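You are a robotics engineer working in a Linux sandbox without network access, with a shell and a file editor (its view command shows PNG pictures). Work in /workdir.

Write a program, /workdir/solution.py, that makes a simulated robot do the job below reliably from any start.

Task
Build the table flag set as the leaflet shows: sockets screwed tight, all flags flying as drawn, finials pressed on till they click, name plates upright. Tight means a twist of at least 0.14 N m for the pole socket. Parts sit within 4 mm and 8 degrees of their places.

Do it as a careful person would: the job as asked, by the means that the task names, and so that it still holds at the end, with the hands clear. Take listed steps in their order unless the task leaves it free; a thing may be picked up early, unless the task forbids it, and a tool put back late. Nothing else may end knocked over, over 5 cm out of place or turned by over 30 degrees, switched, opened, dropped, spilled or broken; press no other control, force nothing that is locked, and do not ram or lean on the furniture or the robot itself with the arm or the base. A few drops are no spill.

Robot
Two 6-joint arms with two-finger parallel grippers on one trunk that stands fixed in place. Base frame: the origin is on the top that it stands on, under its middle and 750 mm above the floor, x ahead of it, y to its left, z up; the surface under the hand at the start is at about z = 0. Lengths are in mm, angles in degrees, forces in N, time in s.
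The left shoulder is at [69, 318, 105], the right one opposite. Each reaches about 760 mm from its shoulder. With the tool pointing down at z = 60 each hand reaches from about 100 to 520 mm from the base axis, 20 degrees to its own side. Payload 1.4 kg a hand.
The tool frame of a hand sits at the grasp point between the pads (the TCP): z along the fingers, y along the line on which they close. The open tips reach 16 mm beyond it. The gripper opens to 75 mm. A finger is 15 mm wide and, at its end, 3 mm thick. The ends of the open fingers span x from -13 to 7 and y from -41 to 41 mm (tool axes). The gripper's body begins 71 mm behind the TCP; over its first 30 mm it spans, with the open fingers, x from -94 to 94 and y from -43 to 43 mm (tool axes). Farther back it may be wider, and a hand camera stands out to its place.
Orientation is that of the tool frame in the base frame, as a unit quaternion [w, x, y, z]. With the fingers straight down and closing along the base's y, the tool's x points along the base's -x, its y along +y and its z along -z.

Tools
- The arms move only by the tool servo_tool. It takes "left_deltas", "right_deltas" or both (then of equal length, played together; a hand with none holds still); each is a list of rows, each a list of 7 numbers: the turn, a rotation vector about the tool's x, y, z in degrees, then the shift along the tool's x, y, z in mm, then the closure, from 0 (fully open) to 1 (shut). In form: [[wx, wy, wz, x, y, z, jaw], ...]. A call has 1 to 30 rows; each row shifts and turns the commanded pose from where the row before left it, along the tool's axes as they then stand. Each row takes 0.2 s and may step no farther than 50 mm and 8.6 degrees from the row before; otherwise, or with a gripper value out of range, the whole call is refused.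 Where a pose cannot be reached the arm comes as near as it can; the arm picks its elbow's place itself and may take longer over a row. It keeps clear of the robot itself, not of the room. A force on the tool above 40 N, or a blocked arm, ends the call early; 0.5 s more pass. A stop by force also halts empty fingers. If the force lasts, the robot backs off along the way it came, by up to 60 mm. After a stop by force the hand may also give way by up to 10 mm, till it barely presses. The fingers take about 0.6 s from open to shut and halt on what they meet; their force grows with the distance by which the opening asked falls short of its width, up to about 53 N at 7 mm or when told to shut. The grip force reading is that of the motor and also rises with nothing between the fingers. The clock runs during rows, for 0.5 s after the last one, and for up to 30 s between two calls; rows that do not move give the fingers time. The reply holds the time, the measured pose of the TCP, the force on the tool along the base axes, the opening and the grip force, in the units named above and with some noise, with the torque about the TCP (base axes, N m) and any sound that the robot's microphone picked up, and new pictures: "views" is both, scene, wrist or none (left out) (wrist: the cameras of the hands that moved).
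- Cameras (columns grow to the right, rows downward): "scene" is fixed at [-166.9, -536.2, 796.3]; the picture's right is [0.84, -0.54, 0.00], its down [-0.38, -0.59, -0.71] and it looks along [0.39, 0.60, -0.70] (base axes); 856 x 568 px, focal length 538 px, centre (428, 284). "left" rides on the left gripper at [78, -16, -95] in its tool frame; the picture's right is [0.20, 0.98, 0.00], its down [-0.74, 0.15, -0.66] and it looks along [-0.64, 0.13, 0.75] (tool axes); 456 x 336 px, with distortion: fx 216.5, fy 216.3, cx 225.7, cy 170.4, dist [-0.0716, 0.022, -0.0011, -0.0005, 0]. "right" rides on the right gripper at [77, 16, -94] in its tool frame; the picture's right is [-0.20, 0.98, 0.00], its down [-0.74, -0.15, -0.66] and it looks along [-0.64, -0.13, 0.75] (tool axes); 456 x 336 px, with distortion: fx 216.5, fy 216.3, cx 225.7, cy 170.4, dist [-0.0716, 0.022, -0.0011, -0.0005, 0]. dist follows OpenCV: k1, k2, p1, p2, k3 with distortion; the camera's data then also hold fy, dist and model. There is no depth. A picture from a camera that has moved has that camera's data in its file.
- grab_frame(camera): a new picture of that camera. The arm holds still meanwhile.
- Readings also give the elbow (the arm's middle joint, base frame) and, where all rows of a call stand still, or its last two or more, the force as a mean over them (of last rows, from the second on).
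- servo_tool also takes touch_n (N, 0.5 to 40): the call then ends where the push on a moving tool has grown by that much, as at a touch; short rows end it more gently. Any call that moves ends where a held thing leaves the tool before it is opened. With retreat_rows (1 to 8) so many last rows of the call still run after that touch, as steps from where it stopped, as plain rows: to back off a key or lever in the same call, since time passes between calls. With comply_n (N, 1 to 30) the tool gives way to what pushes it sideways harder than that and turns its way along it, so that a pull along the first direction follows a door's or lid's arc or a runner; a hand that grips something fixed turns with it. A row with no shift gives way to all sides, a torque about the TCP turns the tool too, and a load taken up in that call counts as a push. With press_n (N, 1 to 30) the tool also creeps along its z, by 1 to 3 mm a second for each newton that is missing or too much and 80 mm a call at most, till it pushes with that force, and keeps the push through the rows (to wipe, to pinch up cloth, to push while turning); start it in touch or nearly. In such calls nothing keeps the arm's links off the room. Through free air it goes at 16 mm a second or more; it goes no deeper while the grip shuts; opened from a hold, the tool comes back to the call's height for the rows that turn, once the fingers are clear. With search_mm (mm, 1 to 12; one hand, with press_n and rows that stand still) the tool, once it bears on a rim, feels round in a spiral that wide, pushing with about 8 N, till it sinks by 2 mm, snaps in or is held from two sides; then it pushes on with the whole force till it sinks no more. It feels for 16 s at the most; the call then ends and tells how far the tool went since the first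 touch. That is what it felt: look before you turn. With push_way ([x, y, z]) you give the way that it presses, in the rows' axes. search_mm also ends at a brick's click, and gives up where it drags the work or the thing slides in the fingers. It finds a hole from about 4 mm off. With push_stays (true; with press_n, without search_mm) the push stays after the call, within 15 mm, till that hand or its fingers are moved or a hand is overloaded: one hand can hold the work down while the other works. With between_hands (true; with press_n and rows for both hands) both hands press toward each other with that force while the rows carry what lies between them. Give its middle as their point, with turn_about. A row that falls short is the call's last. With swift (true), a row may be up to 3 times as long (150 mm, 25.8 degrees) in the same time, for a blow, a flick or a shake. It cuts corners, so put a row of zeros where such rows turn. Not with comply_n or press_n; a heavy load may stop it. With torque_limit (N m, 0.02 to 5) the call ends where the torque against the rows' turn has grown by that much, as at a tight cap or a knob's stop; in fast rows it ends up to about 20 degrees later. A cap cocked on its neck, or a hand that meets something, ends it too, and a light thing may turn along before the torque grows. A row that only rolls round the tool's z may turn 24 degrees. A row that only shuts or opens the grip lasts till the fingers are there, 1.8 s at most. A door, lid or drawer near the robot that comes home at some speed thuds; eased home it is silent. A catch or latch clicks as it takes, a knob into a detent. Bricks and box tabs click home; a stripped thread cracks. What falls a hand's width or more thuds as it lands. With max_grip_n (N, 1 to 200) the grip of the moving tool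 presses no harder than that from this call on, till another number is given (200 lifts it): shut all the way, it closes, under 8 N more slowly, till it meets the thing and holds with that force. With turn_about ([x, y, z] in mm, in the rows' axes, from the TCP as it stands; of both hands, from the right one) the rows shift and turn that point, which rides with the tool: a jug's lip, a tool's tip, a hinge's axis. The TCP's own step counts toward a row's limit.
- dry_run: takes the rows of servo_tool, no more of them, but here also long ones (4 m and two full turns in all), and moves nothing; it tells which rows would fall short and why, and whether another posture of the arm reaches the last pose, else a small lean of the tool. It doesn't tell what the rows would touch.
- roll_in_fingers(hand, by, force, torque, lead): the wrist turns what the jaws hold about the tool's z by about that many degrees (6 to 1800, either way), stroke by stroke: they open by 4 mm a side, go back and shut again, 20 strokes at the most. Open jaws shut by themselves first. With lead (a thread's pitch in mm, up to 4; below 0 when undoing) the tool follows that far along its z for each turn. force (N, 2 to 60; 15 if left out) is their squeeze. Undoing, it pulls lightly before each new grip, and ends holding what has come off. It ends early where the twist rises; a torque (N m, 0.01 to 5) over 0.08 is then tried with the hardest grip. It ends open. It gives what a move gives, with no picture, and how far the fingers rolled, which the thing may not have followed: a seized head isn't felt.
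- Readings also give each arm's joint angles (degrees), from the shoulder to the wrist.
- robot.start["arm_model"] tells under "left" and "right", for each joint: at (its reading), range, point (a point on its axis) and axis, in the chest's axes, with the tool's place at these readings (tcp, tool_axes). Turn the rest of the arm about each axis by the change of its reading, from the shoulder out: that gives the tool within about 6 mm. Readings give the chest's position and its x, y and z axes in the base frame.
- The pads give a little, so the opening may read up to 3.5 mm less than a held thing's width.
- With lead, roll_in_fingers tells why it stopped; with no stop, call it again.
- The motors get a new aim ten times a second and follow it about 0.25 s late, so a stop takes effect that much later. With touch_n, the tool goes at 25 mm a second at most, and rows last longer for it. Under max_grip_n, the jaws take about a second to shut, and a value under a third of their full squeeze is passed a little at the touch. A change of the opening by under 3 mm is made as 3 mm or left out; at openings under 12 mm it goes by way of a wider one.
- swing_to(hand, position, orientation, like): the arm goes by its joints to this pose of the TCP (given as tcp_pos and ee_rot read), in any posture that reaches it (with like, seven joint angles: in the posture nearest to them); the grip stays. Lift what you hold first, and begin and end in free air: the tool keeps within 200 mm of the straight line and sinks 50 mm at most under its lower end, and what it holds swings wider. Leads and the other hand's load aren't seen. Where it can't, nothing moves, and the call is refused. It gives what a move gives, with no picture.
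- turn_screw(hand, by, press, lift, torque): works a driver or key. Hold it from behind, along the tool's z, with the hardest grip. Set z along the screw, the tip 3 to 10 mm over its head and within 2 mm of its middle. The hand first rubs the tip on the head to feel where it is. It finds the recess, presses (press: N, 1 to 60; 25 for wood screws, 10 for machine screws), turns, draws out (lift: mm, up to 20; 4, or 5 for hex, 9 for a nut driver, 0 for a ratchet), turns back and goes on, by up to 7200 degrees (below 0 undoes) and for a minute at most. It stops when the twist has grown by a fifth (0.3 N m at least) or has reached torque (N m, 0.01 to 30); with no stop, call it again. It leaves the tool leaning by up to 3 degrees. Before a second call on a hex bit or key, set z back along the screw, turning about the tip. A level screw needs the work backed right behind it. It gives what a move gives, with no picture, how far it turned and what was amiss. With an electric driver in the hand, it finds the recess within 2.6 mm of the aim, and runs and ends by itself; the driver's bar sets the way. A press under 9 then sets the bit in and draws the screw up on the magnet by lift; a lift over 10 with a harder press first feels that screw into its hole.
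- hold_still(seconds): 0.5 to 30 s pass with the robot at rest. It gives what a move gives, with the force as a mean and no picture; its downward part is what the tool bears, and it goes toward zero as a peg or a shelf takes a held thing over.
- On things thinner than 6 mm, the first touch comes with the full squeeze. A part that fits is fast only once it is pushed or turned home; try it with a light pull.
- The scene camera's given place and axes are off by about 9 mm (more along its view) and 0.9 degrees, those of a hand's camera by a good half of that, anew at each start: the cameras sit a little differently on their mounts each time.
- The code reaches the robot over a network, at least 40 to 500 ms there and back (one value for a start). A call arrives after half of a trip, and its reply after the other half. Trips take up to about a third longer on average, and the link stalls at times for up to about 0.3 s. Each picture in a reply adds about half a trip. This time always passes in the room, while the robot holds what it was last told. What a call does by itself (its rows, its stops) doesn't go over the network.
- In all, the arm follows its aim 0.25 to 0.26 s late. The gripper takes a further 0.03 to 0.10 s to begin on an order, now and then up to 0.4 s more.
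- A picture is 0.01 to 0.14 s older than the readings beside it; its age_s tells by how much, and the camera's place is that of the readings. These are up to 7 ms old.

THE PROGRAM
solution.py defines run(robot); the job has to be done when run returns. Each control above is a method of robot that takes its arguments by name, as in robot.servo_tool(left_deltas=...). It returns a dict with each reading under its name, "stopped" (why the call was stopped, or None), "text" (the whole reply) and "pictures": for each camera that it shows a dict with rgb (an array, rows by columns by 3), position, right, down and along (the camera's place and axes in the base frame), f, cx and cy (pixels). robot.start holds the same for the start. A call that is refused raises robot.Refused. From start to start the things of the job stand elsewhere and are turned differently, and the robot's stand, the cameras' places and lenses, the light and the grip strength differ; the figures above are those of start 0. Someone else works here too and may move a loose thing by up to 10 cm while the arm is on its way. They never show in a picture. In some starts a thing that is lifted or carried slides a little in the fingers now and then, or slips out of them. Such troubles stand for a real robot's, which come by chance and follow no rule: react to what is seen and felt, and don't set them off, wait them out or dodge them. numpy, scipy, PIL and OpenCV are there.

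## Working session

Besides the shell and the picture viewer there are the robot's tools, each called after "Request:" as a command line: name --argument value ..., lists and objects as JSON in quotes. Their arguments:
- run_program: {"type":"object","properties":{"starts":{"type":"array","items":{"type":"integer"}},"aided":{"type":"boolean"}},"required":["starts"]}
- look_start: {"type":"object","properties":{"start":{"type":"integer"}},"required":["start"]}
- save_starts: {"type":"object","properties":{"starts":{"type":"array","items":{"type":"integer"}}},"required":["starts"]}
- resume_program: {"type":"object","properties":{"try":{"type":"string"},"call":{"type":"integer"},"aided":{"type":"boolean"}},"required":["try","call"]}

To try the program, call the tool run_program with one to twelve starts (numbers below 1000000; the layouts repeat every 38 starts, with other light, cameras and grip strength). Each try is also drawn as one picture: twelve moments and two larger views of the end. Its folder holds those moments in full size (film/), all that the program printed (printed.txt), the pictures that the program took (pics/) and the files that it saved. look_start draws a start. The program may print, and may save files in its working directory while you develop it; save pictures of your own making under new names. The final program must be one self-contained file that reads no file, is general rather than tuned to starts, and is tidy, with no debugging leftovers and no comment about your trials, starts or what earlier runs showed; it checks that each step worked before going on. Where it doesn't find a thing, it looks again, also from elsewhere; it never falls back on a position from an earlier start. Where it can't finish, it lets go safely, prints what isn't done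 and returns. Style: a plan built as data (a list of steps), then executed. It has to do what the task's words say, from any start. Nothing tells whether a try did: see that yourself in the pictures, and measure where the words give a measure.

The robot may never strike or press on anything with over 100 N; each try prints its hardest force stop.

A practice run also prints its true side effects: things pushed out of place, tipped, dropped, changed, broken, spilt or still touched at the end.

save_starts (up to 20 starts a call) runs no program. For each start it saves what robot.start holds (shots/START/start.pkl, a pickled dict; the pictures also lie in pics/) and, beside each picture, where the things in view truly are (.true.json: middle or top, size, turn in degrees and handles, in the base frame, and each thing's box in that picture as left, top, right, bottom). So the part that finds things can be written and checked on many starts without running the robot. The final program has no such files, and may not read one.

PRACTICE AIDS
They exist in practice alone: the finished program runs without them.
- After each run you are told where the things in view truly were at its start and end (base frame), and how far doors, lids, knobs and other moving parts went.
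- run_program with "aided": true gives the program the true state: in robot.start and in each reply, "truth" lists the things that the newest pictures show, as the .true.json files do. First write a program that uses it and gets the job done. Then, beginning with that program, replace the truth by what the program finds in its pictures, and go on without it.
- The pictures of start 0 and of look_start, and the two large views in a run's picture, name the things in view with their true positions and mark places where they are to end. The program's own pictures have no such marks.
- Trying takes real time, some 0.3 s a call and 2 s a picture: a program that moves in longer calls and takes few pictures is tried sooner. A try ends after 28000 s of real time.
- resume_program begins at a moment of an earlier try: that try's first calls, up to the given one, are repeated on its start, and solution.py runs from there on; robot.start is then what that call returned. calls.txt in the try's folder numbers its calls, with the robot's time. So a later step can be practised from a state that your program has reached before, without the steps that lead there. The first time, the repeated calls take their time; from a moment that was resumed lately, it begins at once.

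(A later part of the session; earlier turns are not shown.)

View /workdir/v/a.png

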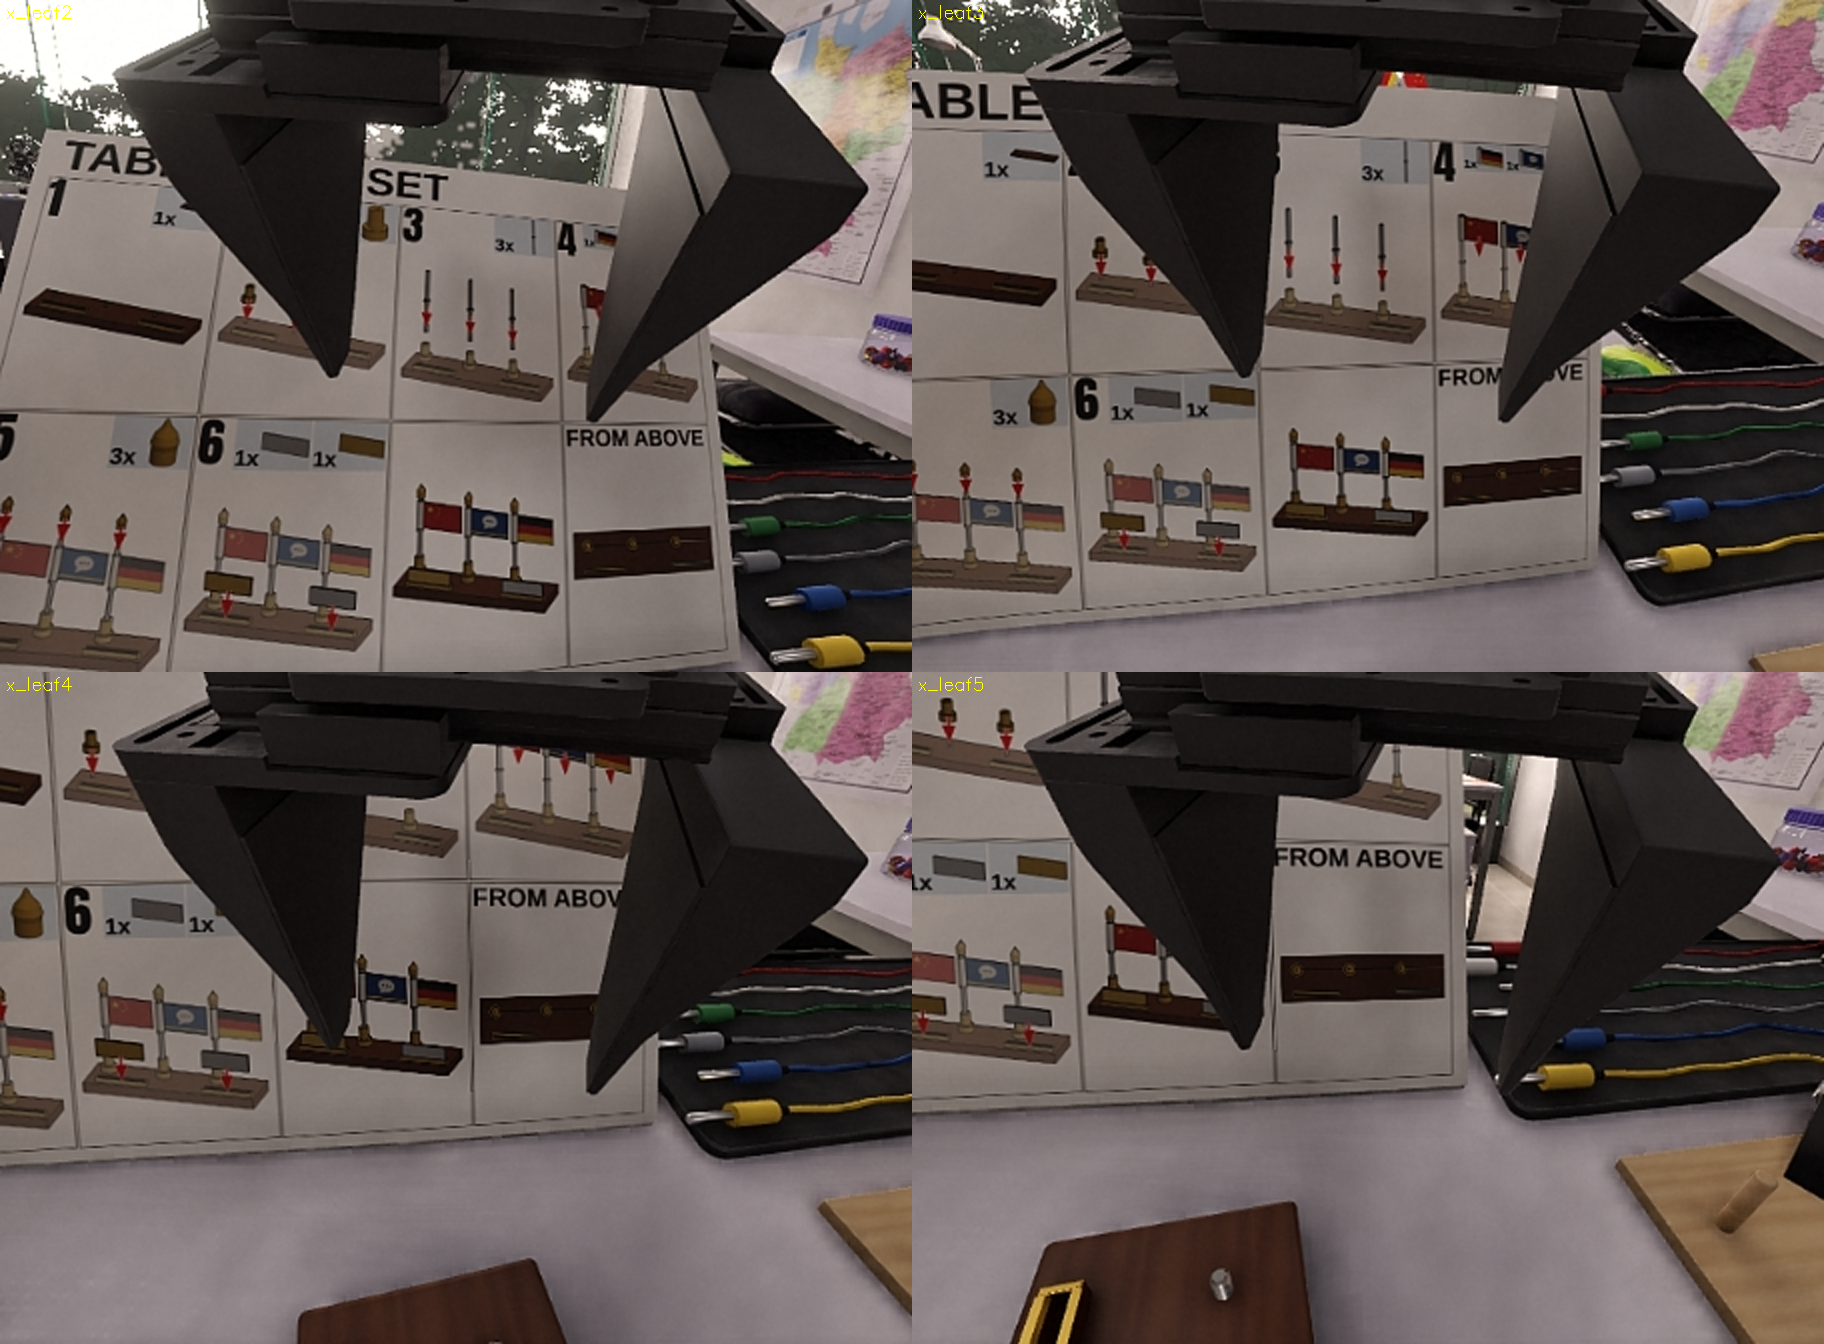

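View /workdir/v/b.png

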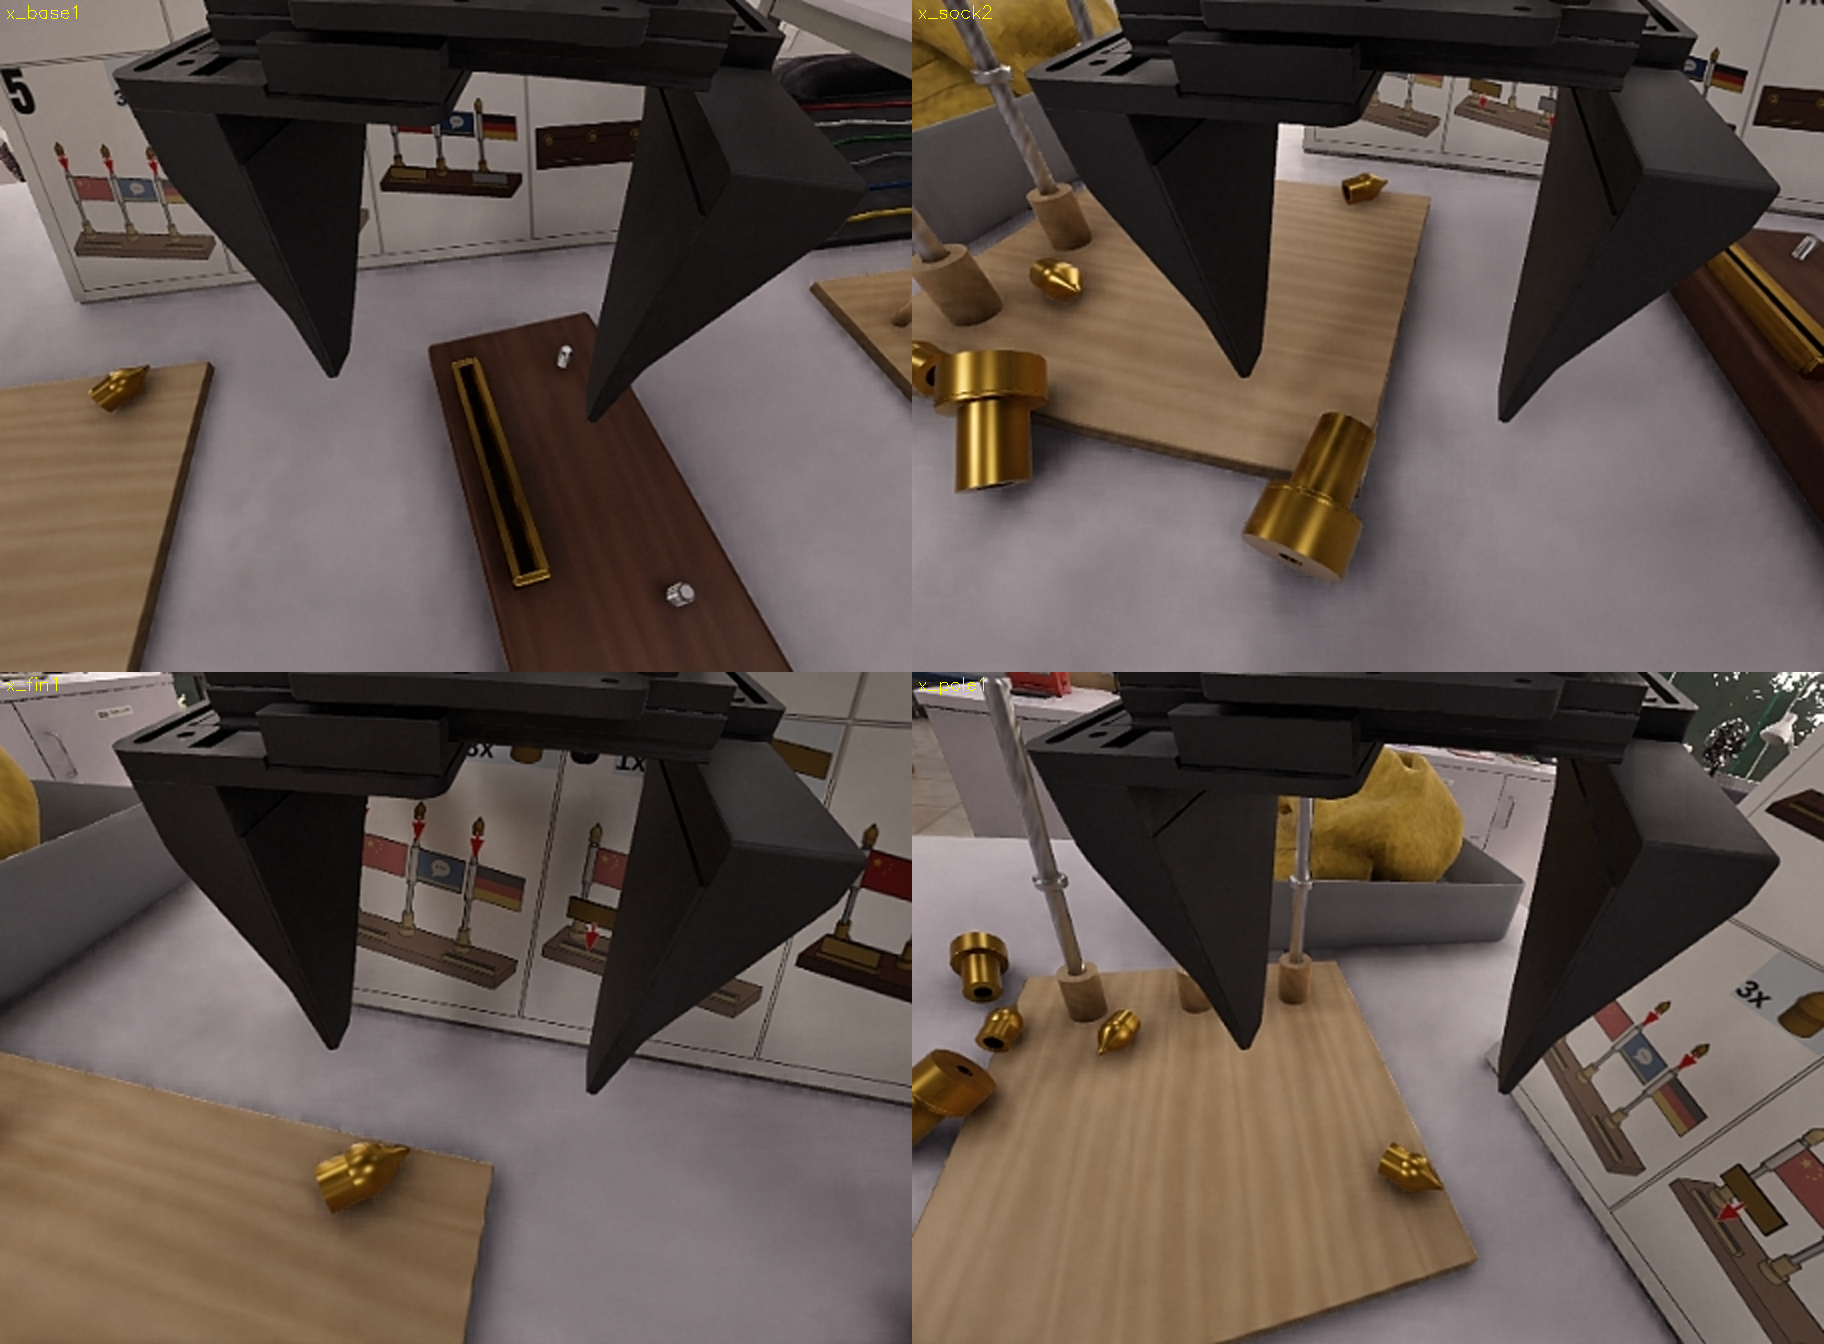

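View /workdir/v/c.png

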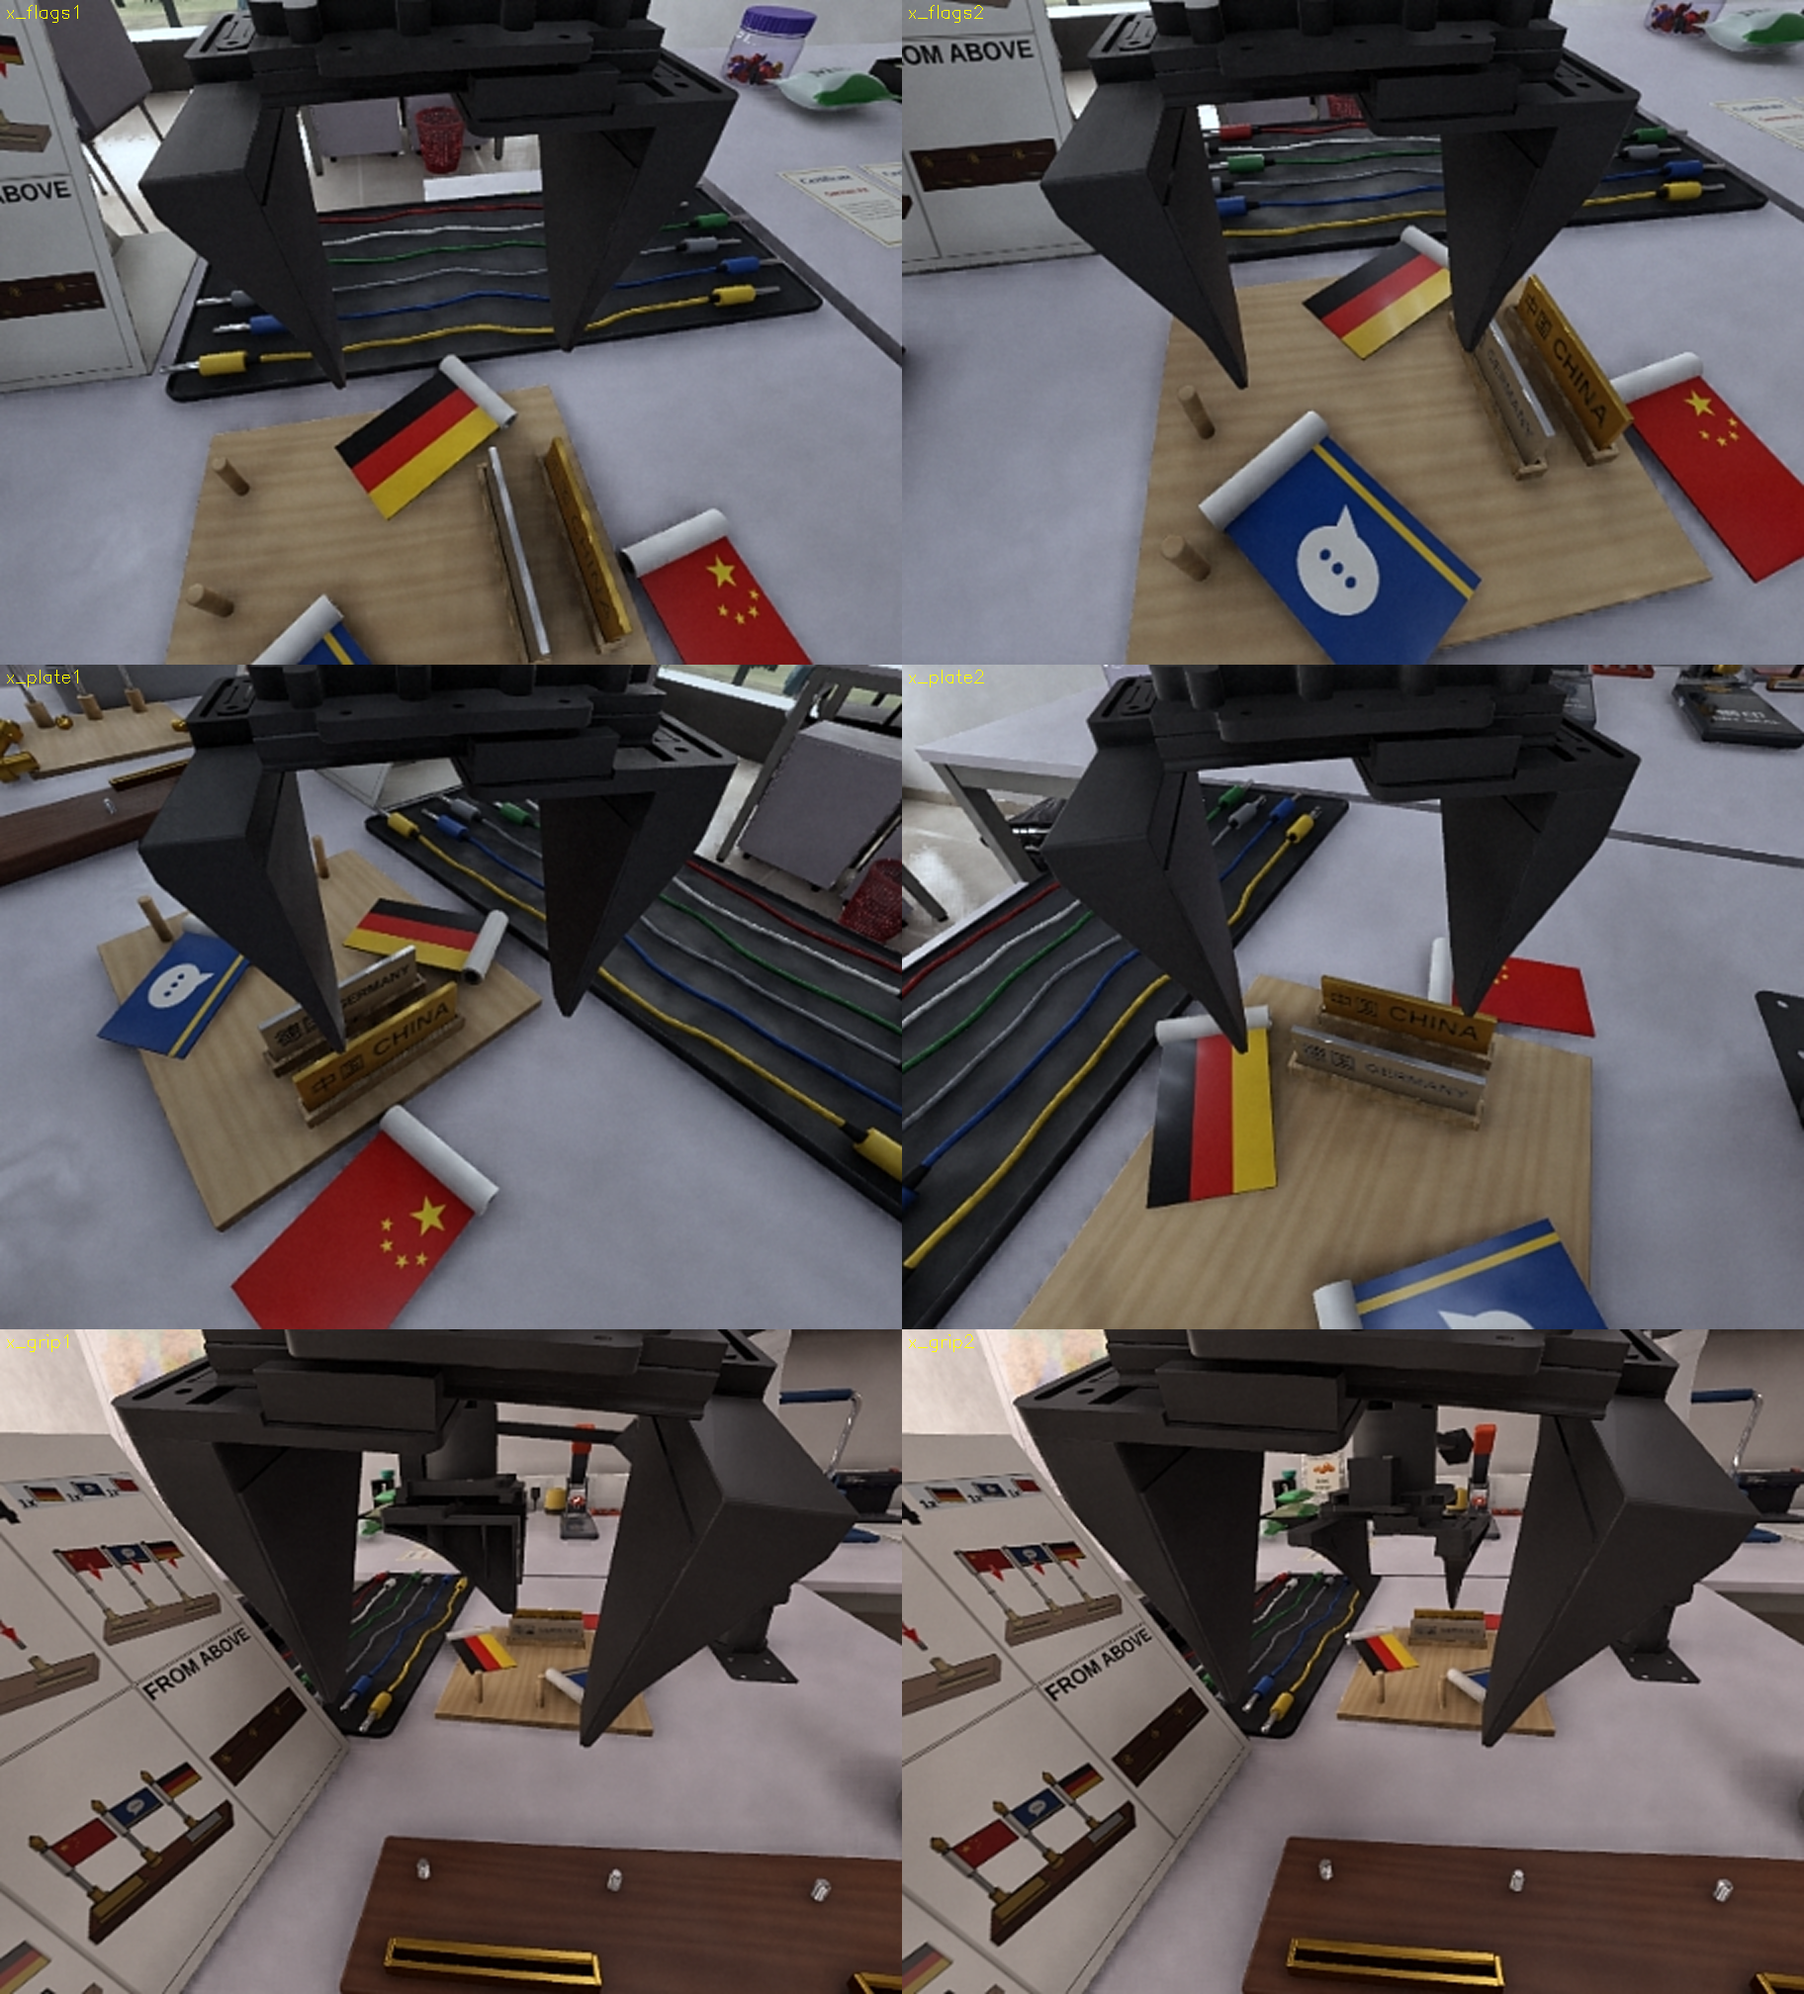

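```bash
cd /workdir
cat > e2.py <<'E'
def jmove(x,h,q1):
    q0=ik(h,*x.cmd[h]); n=int(np.ceil(np.abs(q1-q0).max()/3.5))+1
    pts=[fk(h,q0+(q1-q0)*(i+1)/n) for i in range(n)]
    rows=[]; p0,R0=x.cmd[h]
    for p,R in pts:
        rows.append([*map(float,rvec(R0.T@R)),*map(float,R0.T@(p-p0)),x.jaw[h]]); p0,R0=p,R
    rows+=[[0,0,0,0,0,0,x.jaw[h]]]*2
    while rows:
        r=x.call('servo_tool',**{h+'_deltas':rows[:30]},views='none'); rows=rows[30:]
        if r['stopped']: print('STOP',r['stopped'])
    x.cmd[h]=(p0,R0); print(h,q1.round(),(canon(h,r[h+'_joint angles'])-q1).round(1),(x.pose(h)[0]-p0).round(1))
BODY=np.array([[a,b,c] for a in (-94,94) for b in (-50,50) for c in (-71,-120)]+[[0,40,16],[0,-40,16]])
def okq(h,q):
    p,R=fk(h,q); P=BODY@R.T+p
    y=P[:,1]*SIDE[h]
    return P[:,2].min()>85 and (P[:,0]-0.3*P[:,2]).max()<410 and P[:,0].min()>80 and y.min()>-130 and (h=='right' or (P[:,2][y>400]>200).all())
def run(robot):
    x=X(robot); rng=np.random.default_rng(int(abs(robot.start['left_tcp_pos'][0])*10))
    try:
        x.move('left',[x.cmd['left'][0][0],x.cmd['left'][0][1],150],x.cmd['left'][1])
        q=ik('left',*x.cmd['left']); q[1:4]=[0,85,60]; jmove(x,'left',q)
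        q=ik('right',*x.cmd['right']); q[1:4]=[0,85,60]; jmove(x,'right',q)
        for h in ('right','left'):
            home=ik(h,*x.cmd[h]); q=home.copy(); q[0]=0; jmove(x,h,q)
            n=0
            while n<45:
                q0=ik(h,*x.cmd[h]); q=q0+rng.normal(size=6)*[25,20,20,25,30,45]
                if margin(q)<8 or abs(q[4])>70: continue
                if not all(okq(h,q0+(q-q0)*t) for t in np.linspace(.1,1,10)): continue
                p,R=fk(h,q); c=p+R@[78,0,-95]; d=R@[-.55,0,.83]
                to=np.array([470,120,60])-c
                if d@to/np.linalg.norm(to)<.8: continue
                jmove(x,h,q); x.grab(h); n+=1
            q=home.copy(); q[0]=0; jmove(x,h,q); jmove(x,h,home)
        x.grab('scene')
    finally: x.save()
E
cat kin.py xlib.py e2.py > solution.py
```

```text
(no output)
```

Request:
run_program --starts '[0,16]'

```text
start 0: the program ran to its end; ended at 390 s after 190 calls; force stops 0; side effects: none; picture: runs/004_start0/film.png
truly, at the start (base frame, mm): flag set base middle [219.0, 100.0, 17.0], turned -174.0 degrees; flag pole middle [238.0, 465.0, 87.0], turned -90.0 degrees; chinese table flag middle [247.0, -346.0, 4.0], turned -171.0 degrees; flag pole middle [298.0, 465.0, 87.0], turned -90.0 degrees; office flag middle [239.0, -163.0, 12.0], turned -144.0 degrees; flag pole middle [358.0, 465.0, 87.0], turned -90.0 degrees; german table flag middle [376.0, -219.0, 12.0], turned 120.0 degrees; china name plate middle [298.0, -285.0, 25.0], turned 0.0 degrees; germany name plate middle [298.0, -250.0, 25.0], turned 0.0 degrees; pole socket middle [187.0, 399.0, 17.0], turned -153.0 degrees; finial middle [383.0, 323.0, 16.0], turned 55.0 degrees; pole socket middle [174.0, 508.0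, 12.0], turned -162.0 degrees; finial middle [202.0, 450.0, 16.0], turned -22.0 degrees; pole socket middle [191.0, 294.0, 16.0], turned 174.0 degrees; finial middle [256.0, 432.0, 16.0], turned -6.0 degrees; yellow lead middle [453.0, -285.0, 7.0]
truly, at the end (base frame, mm): flag set base middle [219.0, 100.0, 17.0], turned -174.0 degrees; flag pole middle [238.0, 465.0, 87.0], turned -90.0 degrees; chinese table flag middle [247.0, -346.0, 4.0], turned -171.0 degrees; flag pole middle [298.0, 465.0, 87.0], turned -90.0 degrees; flag pole middle [358.0, 465.0, 87.0], turned -90.0 degrees; german table flag middle [376.0, -219.0, 12.0], turned 120.0 degrees; china name plate middle [298.0, -285.0, 25.0], turned 0.0 degrees; germany name plate middle [298.0, -250.0, 25.0], turned 0.0 degrees; pole socket middle [187.0, 399.0, 17.0], turned -153.0 degrees; finial middle [383.0, 323.0, 16.0], turned 55.0 degrees; pole socket middle [174.0, 508.0, 12.0], turned -162.0 degrees; finial middle [202.0, 450.0, 16.0], turned -22.0 degrees; pole socket middle [191.0, 294.0, 16.0], turned 174.0 degrees; finial middle [256.0, 432.0, 16.0], turned -6.0 degrees; yellow lead middle [453.0, -285.0, 7.0]; blue lead middle [487.0, -315.0, 7.0]
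  0.5 -0.5  0.2  0.3] [0.8 2.  2.7]
left [-25.   6.  62.  79.   3. -69.] [-0.   0.6  0.2 -0.3 -0.2  0.4] [ 2.8 -0.5 -4.5]
left [-29.  19.  67.  77.   5. -60.] [ 0.4 -0.3 -0.6  0.7 -0.2 -0.2] [0.9 3.2 4.5]
left [-10.   8.  89.  73.  13. -60.] [-0.4  0.4 -0.3  0.6 -0.5  0. ] [-1.2 -0.6 -1.2]
left [-11.  -9. 116.  67.  26. -38.] [ 0.2  0.6 -0.6  0.6 -0.3 -0.2] [1.4 1.3 0.1]
left [ -7.   0. 111.  39.  24.  11.] [ 0.1 -0.4  0.2  0.9  0.4 -0. ] [-4.4  0.4  0.7]
left [ 16.   2. 104.  60.  58.  40.] [-0.2 -0.4  0.2 -0.4 -0.4 -0.3] [-0.1 -0.4 -0. ]
left [-16.  -0. 105.  76.  23. -12.] [ 0.3  0.2 -0.1 -0.8  0.6  0.7] [ 3.8 -1.  -0.2]
left [-38.  -1.  85.  68.  -0.  25.] [ 0.1  0.1  0.4  0.6  0.3 -0.3] [-3.   1.3 -3.9]
left [-14.  -0.  82.  64. -10. 101.] [-0.1 -0.   0.3  0.7  0.6 -0.4] [-2.9 -1.6 -3.7]
left [-63. -11. 112.  60. -46.  41.] [ 0.3 -0.1 -0.1 -0.   0.6  0.8] [ 0.8  0.7 -0.2]
left [-24.  -7. 112.  66. -21.  30.] [-0.2 -0.7 -0.3 -0.2 -0.2  0.2] [ 2.3 -1.4  4.9]
left [-37. -30. 118.  42. -30.  47.] [ 0.7  0.2 -0.8  1.1  1.4 -0.2] [-0.4  0.5  0.6]
left [-46. -24. 127.  24. -35.  61.] [ 0.3 -0.9 -0.4  0.9  0.6 -0.3] [-1.6  2.2  3.6]
left [-66. -31. 107.  53. -52.  41.] [ 0.2 -0.3  0.5 -0.5  0.7  0.7] [ 0.5 -0.6 -2.3]
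left [-63. -34. 119.  72. -43.  37.] [-0.3  0.2 -0.6 -0.5 -0.5  0.3] [ 1.7 -2.7  4. ]
left [-83. -24. 109.  45. -69.  84.] [ 0.2 -0.9  0.5  0.4  0.6  0. ] [ 0.3  3.1 -1.6]
left [-85. -18. 115.  55. -59. 101.] [ 0.1 -0.4 -0.6  0.1 -0.6 -0.9] [0.8 2.4 6.4]
left [-76. -20. 141.  36. -49.  77.] [ 0.1 -0.2 -0.5  1.  -0.4  0.7] [0.5 0.9 3.8]
left [-66. -22. 142.  17. -47.  39.] [ 0.  -0.1 -0.4  0.6  0.2  0.3] [-0.2  0.1  1.5]
left [-62. -41. 153.  -3. -61.  23.] [-0.1 -0.1 -0.7  0.9  0.7  0.3] [-0.3 -2.4  2.3]
left [-78. -36. 153.   3. -53.  79.] [ 0.2 -0.7  0.4 -0.3 -0.2  0. ] [0.6 2.7 0.9]
left [-60. -47. 132.  41. -52.  96.] [ 0.2 -0.2  0.3 -0.5  0.1  0.2] [ 0.4 -0.1 -0.8]
left [-79. -42. 114.  55. -58. 100.] [ 0.  -1.   0.8 -0.8  0.3  0.3] [-0.5  1.5 -1.5]
left [-62. -39. 128.  48. -40.  98.] [-0.4 -0.2 -0.9  1.1 -0.6  0. ] [-1.3  1.5  5.4]
left [-28. -52. 142.  31. -19. 104.] [-0.1  0.4 -1.2  1.4 -0.3 -0.5] [-1.   1.3  3.1]
left [-12. -34. 130.  26. -29.  93.] [ 0.2 -0.4  0.2  1.3  1.1  0.5] [-1.9 -0.7 -4.2]
left [-18. -18. 126.  34. -15.  20.] [ 0.4 -0.5  0.2 -0.3  0.   0.4] [0.4 2.2 2. ]
left [ 0. -0. 85. 60. -1. 62.] [-0.  -0.4 -0.  -0.2 -0.2 -0.1] [-0.6  0.4  2.3]
left [62. -0. 85. 60. -1. 62.] [-0.1  0.  -0.   0.5  0.1 -0. ] [-0.5 -1.8 -1.3]

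start 16: the program ran to its end; ended at 386 s after 191 calls; force stops 0; side effects: none; picture: runs/004_start16/film.png
truly, at the start (base frame, mm): flag set base middle [273.0, 97.0, 17.0], turned -91.0 degrees; flag pole middle [238.0, 465.0, 87.0], turned -90.0 degrees; chinese table flag middle [371.0, -163.0, 37.0], turned -30.0 degrees; flag pole middle [298.0, 465.0, 87.0], turned -90.0 degrees; office flag middle [229.0, -222.0, 12.0], turned 53.0 degrees; flag pole middle [358.0, 465.0, 87.0], turned -90.0 degrees; german table flag middle [174.0, -185.0, 8.0], turned 45.0 degrees; china name plate middle [298.0, -285.0, 25.0], turned 0.0 degrees; germany name plate middle [298.0, -250.0, 25.0], turned 0.0 degrees; pole socket middle [375.0, 387.0, 20.0], turned -172.0 degrees; finial middle [376.0, 260.0, 8.0], turned -84.0 degrees; pole socket middle [170.0, 322.0, 14.0], turned -157.0 degrees; finial middle [252.0, 519.0, 8.0], turned 55.0 degrees; pole socket middle [311.0, 422.0, 22.0], turned 3.0 degrees; finial middle [389.0, 474.0, 17.0], turned 15.0 degrees; yellow lead middle [453.0, -285.0, 7.0]
truly, at the end (base frame, mm): flag set base middle [273.0, 97.0, 17.0], turned -91.0 degrees; flag pole middle [238.0, 465.0, 87.0], turned -90.0 degrees; chinese table flag middle [371.0, -163.0, 37.0], turned -30.0 degrees; flag pole middle [298.0, 465.0, 87.0], turned -90.0 degrees; office flag middle [229.0, -222.0, 12.0], turned 53.0 degrees; flag pole middle [358.0, 465.0, 87.0], turned -90.0 degrees; german table flag middle [174.0, -185.0, 8.0], turned 45.0 degrees; china name plate middle [298.0, -285.0, 25.0], turned 0.0 degrees; germany name plate middle [298.0, -250.0, 25.0], turned 0.0 degrees; pole socket middle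 [375.0, 387.0, 20.0], turned -172.0 degrees; finial middle [376.0, 260.0, 8.0], turned -84.0 degrees; pole socket middle [170.0, 322.0, 14.0], turned -157.0 degrees; finial middle [252.0, 519.0, 8.0], turned 55.0 degrees; pole socket middle [311.0, 422.0, 22.0], turned 3.0 degrees; finial middle [389.0, 474.0, 17.0], turned 15.0 degrees; yellow lead middle [453.0, -285.0, 7.0]
  0.  -0.4]
left [-23. -50. 110.  58. -34.  93.] [-0.1 -0.2 -0.4 -0.7 -0.1 -0.5] [-0.8  0.2  4.8]
left [-34. -46. 120.  46. -40.  95.] [ 0.2 -0.2 -0.5  0.7  0.5 -0.4] [-1.9  1.   1.3]
left [-33. -54. 127.  59. -10.  68.] [-0.3  0.3 -0.4 -0.5 -0.6 -0.1] [ 2.  -0.4  3.9]
left [ -8. -25. 121.  64. -18.  68.] [-0.4 -0.4  0.8 -0.9  0.6  0.3] [ 1.  -3.1 -2.8]
left [ -8. -24. 103.  76. -22.  65.] [-0.  -0.1  0.6 -0.8  0.6  0.4] [ 1.8 -1.6 -2.8]
left [-58. -37.  92.  79. -51.   7.] [ 1.5 -0.1  1.  -0.2  1.8  1.4] [ 0.5  0.6 -6.1]
left [-57. -33. 108.  74. -58.  50.] [ 0.1 -0.  -0.5  0.8  0.7 -0.5] [-1.1  0.6 -0.3]
left [-62. -44. 122.  66. -64.  48.] [ 0.3  0.5 -0.5  1.2  0.6 -0.5] [-0.3  0.8 -1. ]
left [-60. -16. 123.  49. -53.   4.] [-0.2 -0.4  0.7  0.8 -0.5  0.2] [-2.6  4.4 -1.3]
left [-66. -15. 127.  60. -57.   7.] [ 0.3 -0.3 -0.4 -0.4  0.7 -0.6] [ 0.2 -1.9  0.7]
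left [-73. -15. 119.  77. -65.   3.] [ 0.4  0.1  0.8 -0.6  0.9  0.4] [-0.4  1.2 -5.5]
left [-48. -30. 125.  52. -32. -49.] [-0.3  0.4 -0.5  0.9 -0.4  0.5] [-1.1  1.6 -0.5]
left [-50. -16. 126.  16. -26. -97.] [ 0.4 -0.3 -0.3  1.  -0.3  0.4] [1.6 3.9 2. ]
left [ -13.  -19.  127.   23.    5. -106.] [-0.3  0.7 -0.3 -0.8 -0.5  0.6] [ 3.6 -1.5  0.2]
left [ -8. -43. 153.   7.  30. -70.] [-0.2  0.4 -0.5  1.2 -0.5 -0.2] [-0.1 -0.1 -1.6]
left [  -5.  -50.  141.   29.   57. -110.] [-0.4  0.4  0.6 -0.9 -0.6  0.2] [ 1.9 -0.7 -4.3]
left [ 28. -36. 133.  37.  59.   2.] [-0.5 -0.1  0.4 -0.4 -0.5 -0.6] [-0.1 -1.7 -2.5]
left [ 18. -36. 130.  57.  54.  39.] [-0.   0.   0.7 -1.1  0.4 -1. ] [ 1.1 -0.9 -1.8]
left [ 27. -51. 151.  18.  60.  -4.] [-0.4  0.3 -0.5  1.1 -0.6  0.5] [ 0.  -0.5 -1.1]
left [ -9. -29. 139.  16.  60. -80.] [ 0.3 -0.2  0.8 -0.3 -0.5  0.7] [-0.   1.3 -4.4]
left [ 26. -19. 116.  58.  45. -40.] [-0.4 -0.4  0.8 -0.6  0.5 -0.2] [-1.2 -2.9 -1.4]
left [ -4. -23.  82.  72.  42. -47.] [-0.   0.6  0.7 -0.9  0.3  0.1] [ 4.6 -0.8 -2.9]
left [  1. -18.  74.  70.  67. -81.] [-0.4 -0.   0.3  0.7 -0.9  0.4] [ 0.9 -0.8 -4.3]
left [-11. -19. 115.  47.  60. -86.] [ 0.   0.  -0.2  0.2  0.3 -0.3] [-0.2  0.   1.3]
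left [-11.  -5. 120.  23.  10. -58.] [-0.2 -0.6 -0.1  0.5  0.4 -0.6] [-1.9 -1.7  4. ]
left [-21.  -4. 128.   5.  32. -74.] [ 0.1 -0.5 -0.2  0.8 -0.9  0.2] [1.4 2.8 0.8]
left [-22. -30. 125.  45.  24.   7.] [-0.1  0.5  0.5 -1.   0.4 -0.7] [ 1.2 -2.3 -3. ]
left [ 0. -0. 85. 60. -1. 62.] [-0.4 -0.7  1.1 -0.9  0.4 -0.7] [-1.1 -4.  -1. ]
left [62. -0. 85. 60. -1. 62.] [-0.3  0.4  0.2 -0.2 -0.   0. ] [ 2.1  0.4 -3.4]
```

```bash
cd /workdir; cat > sfm.py <<'E'
import pickle,cv2,sys,numpy as np,itertools
from kin import *
np.set_printoptions(precision=2,suppress=True,linewidth=170)
K=np.array([[216.5,0,225.7],[0,216.3,170.4],[0,0,1]]); D=np.array([-0.0716,0.022,-0.0011,-0.0005,0])
def load(run):
    log=pickle.load(open(f'runs/{run}/log.pkl','rb')); V=[]; last=None; prev=None
    for name,k,r in log:
        if 'left_tcp_pos' in r: prev=last; last=r
        if name=='grab_frame' and k['camera']!='scene':
            h=k['camera']; c=r['pictures'][h]
            V.append(dict(h=h,rgb=c['rgb'],pos=np.array(c['position']),R=np.array([c['right'],c['down'],c['along']]).T,q=canon(h,last[h+'_joint angles']),
              qprev=canon(h,prev[h+'_joint angles']),p=np.array(last[h+'_tcp_pos']),Rt=qmat(last[h+'_ee_rot']),F=last[h+'_wrist_force'],T=last[h+'_wrist_torque']))
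    return V
def tracks(V):
    masks={}
    for h in SIDE:
        g=np.array([v['rgb'].max(2) for v in V if v['h']==h]); m=(np.percentile(g,70,axis=0)<85).astype(np.uint8)
        masks[h]=255-255*cv2.dilate(m,np.ones((9,9)))
        cv2.imwrite(f'v/mask_{h}.png',masks[h])
    sift=cv2.SIFT_create(1500,contrastThreshold=.02,enable_precise_upscale=True)
    for v in V:
        g=cv2.cvtColor(v['rgb'],cv2.COLOR_RGB2GRAY); kp,d=sift.detectAndCompute(g,masks[v['h']])
        v['uv']=np.array([k.pt for k in kp]); d=np.sqrt(d/d.sum(1,keepdims=True)); v['d']=d
        v['n']=cv2.undistortPoints(v['uv'][:,None],K,D)[:,0]
    par={}
    def find(a):
        while par.setdefault(a,a)!=a: par[a]=par[par[a]]; a=par[a]
        return a
    for i,j in itertools.combinations(range(len(V)),2):
        a,b=V[i],V[j]
        S=a['d']@b['d'].T; k=S.argmax(1); top=np.partition(S,-2,axis=1)[:,-2:]
        ok=(np.sqrt(2-2*np.minimum(top[:,1],1))<.72*np.sqrt(2-2*np.minimum(top[:,0],1)))&(S.argmax(0)[k]==np.arange(len(k)))
        ia=np.nonzero(ok)[0]; ib=k[ia]
        if len(ia)<18: continue
        E,m=cv2.findEssentialMat(a['n'][ia],b['n'][ib],np.eye(3),cv2.RANSAC,.999,.8/216)
        if m is None or m.sum()<15: continue
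        for u,w in zip(ia[m[:,0]>0],ib[m[:,0]>0]): par[find((i,u))]=find((j,w))
    T={}
    for a in list(par): T.setdefault(find(a),[]).append(a)
    T=[t for t in T.values() if len(t)>=3 and len({i for i,_ in t})==len(t)]
    ci=np.array([i for t in T for i,_ in t]); pi=np.array([k for k,t in enumerate(T) for _ in t]); ob=np.array([V[i]['n'][u] for t in T for i,u in t])
    return ci,pi,ob
if __name__=='__main__':
    for run in sys.argv[1:]:
        V=load(run); ci,pi,ob=tracks(V); print(run,len(V),pi.max()+1,len(ci),np.bincount(ci))
        for v in V: del v['d'],v['rgb']
        pickle.dump((V,ci,pi,ob),open(f'v/tr_{run}.pkl','wb'))
E
time python3 sfm.py 004_start0 004_start16
```

```text
004_start0 90 2075 12922 [256 139 206  62  32  61 119  91 213 191 172 261 244 152  41 154  74 164 178  77 106 207 159  70 150 183 205  78  91 155 269 208 181 195 187 254 264 198 172 239 241 190
 256 148  69 130 114 130 167 227 157 129 184 143 210  32 181  93 195  97  84  79  83 101  36  49  23  71 116  14 139 156 149  74 217 209 177 216 110  86  44  92  76  95
 188 128 120 178 175  86]
004_start16 90 2571 15513 [ 86 185 126 205 204 175 150 143 141  74 114 100 190 158 117  92 161 131 172 118 206 162 142 174 128 141 153 167 144 178 153 131 167  41 202  36 174 176 179  77 183  30
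 140  81  83 279 208 114 242 206 181 192 176 201 160 188 220 264 104 114 335 327 302 325 335 197  86 139 282 333 351 270 300 324 155 158 111 158 151 228 174 192 158 160
 207 158  98 111  82 167]
real	1m3.744s
user	1m59.026s
sys	0m1.676s
```

```bash
cd /workdir; cat > ba.py <<'E'
import pickle,sys,numpy as np,scipy.sparse as sp
from kin import *
np.set_printoptions(precision=2,suppress=True,linewidth=170)
def triang(P,R,ci,pi,ob):
    d=np.einsum('nij,nj->ni',R[ci],np.c_[ob,np.ones(len(ob))]); d/=np.linalg.norm(d,axis=1)[:,None]
    A=np.eye(3)-d[:,:,None]*d[:,None]; n=pi.max()+1; M=np.zeros((n,3,3)); b=np.zeros((n,3))
    np.add.at(M,pi,A); np.add.at(b,pi,np.einsum('nij,nj->ni',A,P[ci]))
    return np.linalg.solve(M+1e-9*np.eye(3),b[...,None])[...,0]
def ba(posef,x,sig,ci,pi,ob,X=None,sched=(10,5,3,2,1,1,.7,.7,.5,.5,.5,.5),verbose=False):
    """posef(x)->(P,R). inverse-free points; returns x,X,res"""
    x=x.copy()
    P,R=posef(x)
    if X is None:
        X=triang(P,R,ci,pi,ob)
        first=np.unique(pi,return_index=True)[1]; c=ci[first]; d=np.einsum('nij,nj->ni',R[c],np.c_[ob[first],np.ones(len(c))])
        z=np.einsum('nij,ni->nj',R[c],X-P[c])[:,2]; bad=(z<100)|(z>3000); X[bad]=(P[c]+d*1000)[bad]
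    n=len(X); N=len(ci)
    for c in sched:
        P,R=posef(x); nc=len(P)
        Jp=np.zeros((nc,6,len(x)))
        if getattr(posef,'free',0): Jp=np.eye(nc*6).reshape(nc,6,-1)*np.r_[1,1,1,[np.pi/180]*3][None,:,None]
        else:
          for k in range(len(x)):
            y=x.copy(); e=sig[k]*1e-3; y[k]+=e; P2,R2=posef(y); Jp[:,:3,k]=(P2-P)/e; Jp[:,3:,k]=Rot.from_matrix(R2@R.transpose(0,2,1)).as_rotvec()/e
        Jp=Jp.reshape(nc*6,-1)
        d=X[pi]-P[ci]; Y=np.einsum('nij,ni->nj',R[ci],d); z=np.maximum(Y[:,2],30); u=Y[:,:2]/z[:,None]; r=(u-ob)*216.4
        e=np.linalg.norm(r,axis=1); w=1/np.sqrt(1+(e/c)**2)*(Y[:,2]>30)/max(c,.4)
        A=np.zeros((N,2,3)); A[:,0,0]=A[:,1,1]=1; A[:,:,2]=-u; A*=(216.4*w/z)[:,None,None]
        JX=A@R[ci].transpose(0,2,1); JC=np.concatenate([-JX,np.cross(JX,d[:,None,:])],2); rw=r*w[:,None]
        Hxx=np.zeros((n,3,3)); np.add.at(Hxx,pi,JX.transpose(0,2,1)@JX); gx=np.zeros((n,3)); np.add.at(gx,pi,np.einsum('nij,ni->nj',JX,rw))
        Hxx+=np.eye(3)*(1/(.3*np.linalg.norm(X-[300,0,200],axis=1)+50)**2)[:,None,None]
        Hcc=np.zeros((nc,6,6)); np.add.at(Hcc,ci,JC.transpose(0,2,1)@JC); gc=np.zeros((nc,6)); np.add.at(gc,ci,np.einsum('nij,ni->nj',JC,rw))
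        W=JC.transpose(0,2,1)@JX; Hi=np.linalg.inv(Hxx)
        rr=(ci[:,None,None]*6+np.arange(6)[None,:,None]+np.zeros((1,1,3),int)).ravel(); cc=(pi[:,None,None]*3+np.arange(3)[None,None,:]+np.zeros((1,6,1),int)).ravel()
        Ws=sp.csr_matrix((W.ravel(),(rr,cc)),shape=(nc*6,n*3)); WH=sp.csr_matrix(((W@Hi[pi]).ravel(),(rr,cc)),shape=(nc*6,n*3))
        S=sp.block_diag(list(Hcc)).toarray()-(WH@Ws.T).toarray(); g=gc.ravel()-WH@gx.ravel()
        H=Jp.T@S@Jp+np.diag(1/sig**2); dx=-np.linalg.solve(H,Jp.T@g+x/sig**2); x+=dx
        X=X-np.einsum('nij,nj->ni',Hi,gx+(Ws.T@(Jp@dx)).reshape(n,3))
        if verbose: print(c,np.median(e),np.mean(e<1))
    return x,X,e,H,S
def freepose(V):
    P0=np.array([v['pos'] for v in V]); R0=np.array([Rot.from_matrix(v['R']).as_matrix() for v in V])
    def f(x):
        x=x.reshape(-1,6); return P0+x[:,:3],Rot.from_rotvec(np.radians(x[:,3:])).as_matrix()@R0
    f.free=1
    return f
if __name__=='__main__':
    for run in sys.argv[1:]:
        V,ci,pi,ob=pickle.load(open(f'v/tr_{run}.pkl','rb')); f=freepose(V)
        x,X,e,H,S=ba(f,np.zeros(6*len(V)),np.tile([8,8,8,3,3,3.],len(V)),ci,pi,ob,sched=(20,15,10,8,5,5,3,3,2,2,1,1,1,.7,.7,.5,.5,.5,.5,.5,.5,.5))
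        print(run,np.median(e),np.mean(e<1)); x=x.reshape(-1,6)
        for h in SIDE:
            m=np.array([v['h']==h for v in V]); print(h,x[m].mean(0),x[m].std(0))
        pickle.dump((f(x),X,e,S),open(f'v/free_{run}.pkl','wb'))
E
time python3 ba.py 004_start0 004_start16
```

```text
004_start0 0.2763339346243907 0.8552855595109117
left [ 1.15 -0.63 -0.49 -0.31 -0.23  0.82] [3.66 3.22 3.62 0.94 0.47 0.22]
right [-1.16  0.62  0.49 -0.16 -0.35  0.55] [3.7  2.61 3.18 0.36 0.38 0.42]
004_start16 0.2702248597463695 0.8608908657255205
left [-1.11  0.99 -0.02  2.55 -0.44 -1.37] [3.95 6.27 4.93 1.64 0.81 0.62]
right [ 1.08 -1.    0.02 -2.08  1.51  0.56] [3.3  4.17 5.4  1.52 0.73 0.44]
real	0m3.361s
user	0m6.318s
sys	0m0.159s
```

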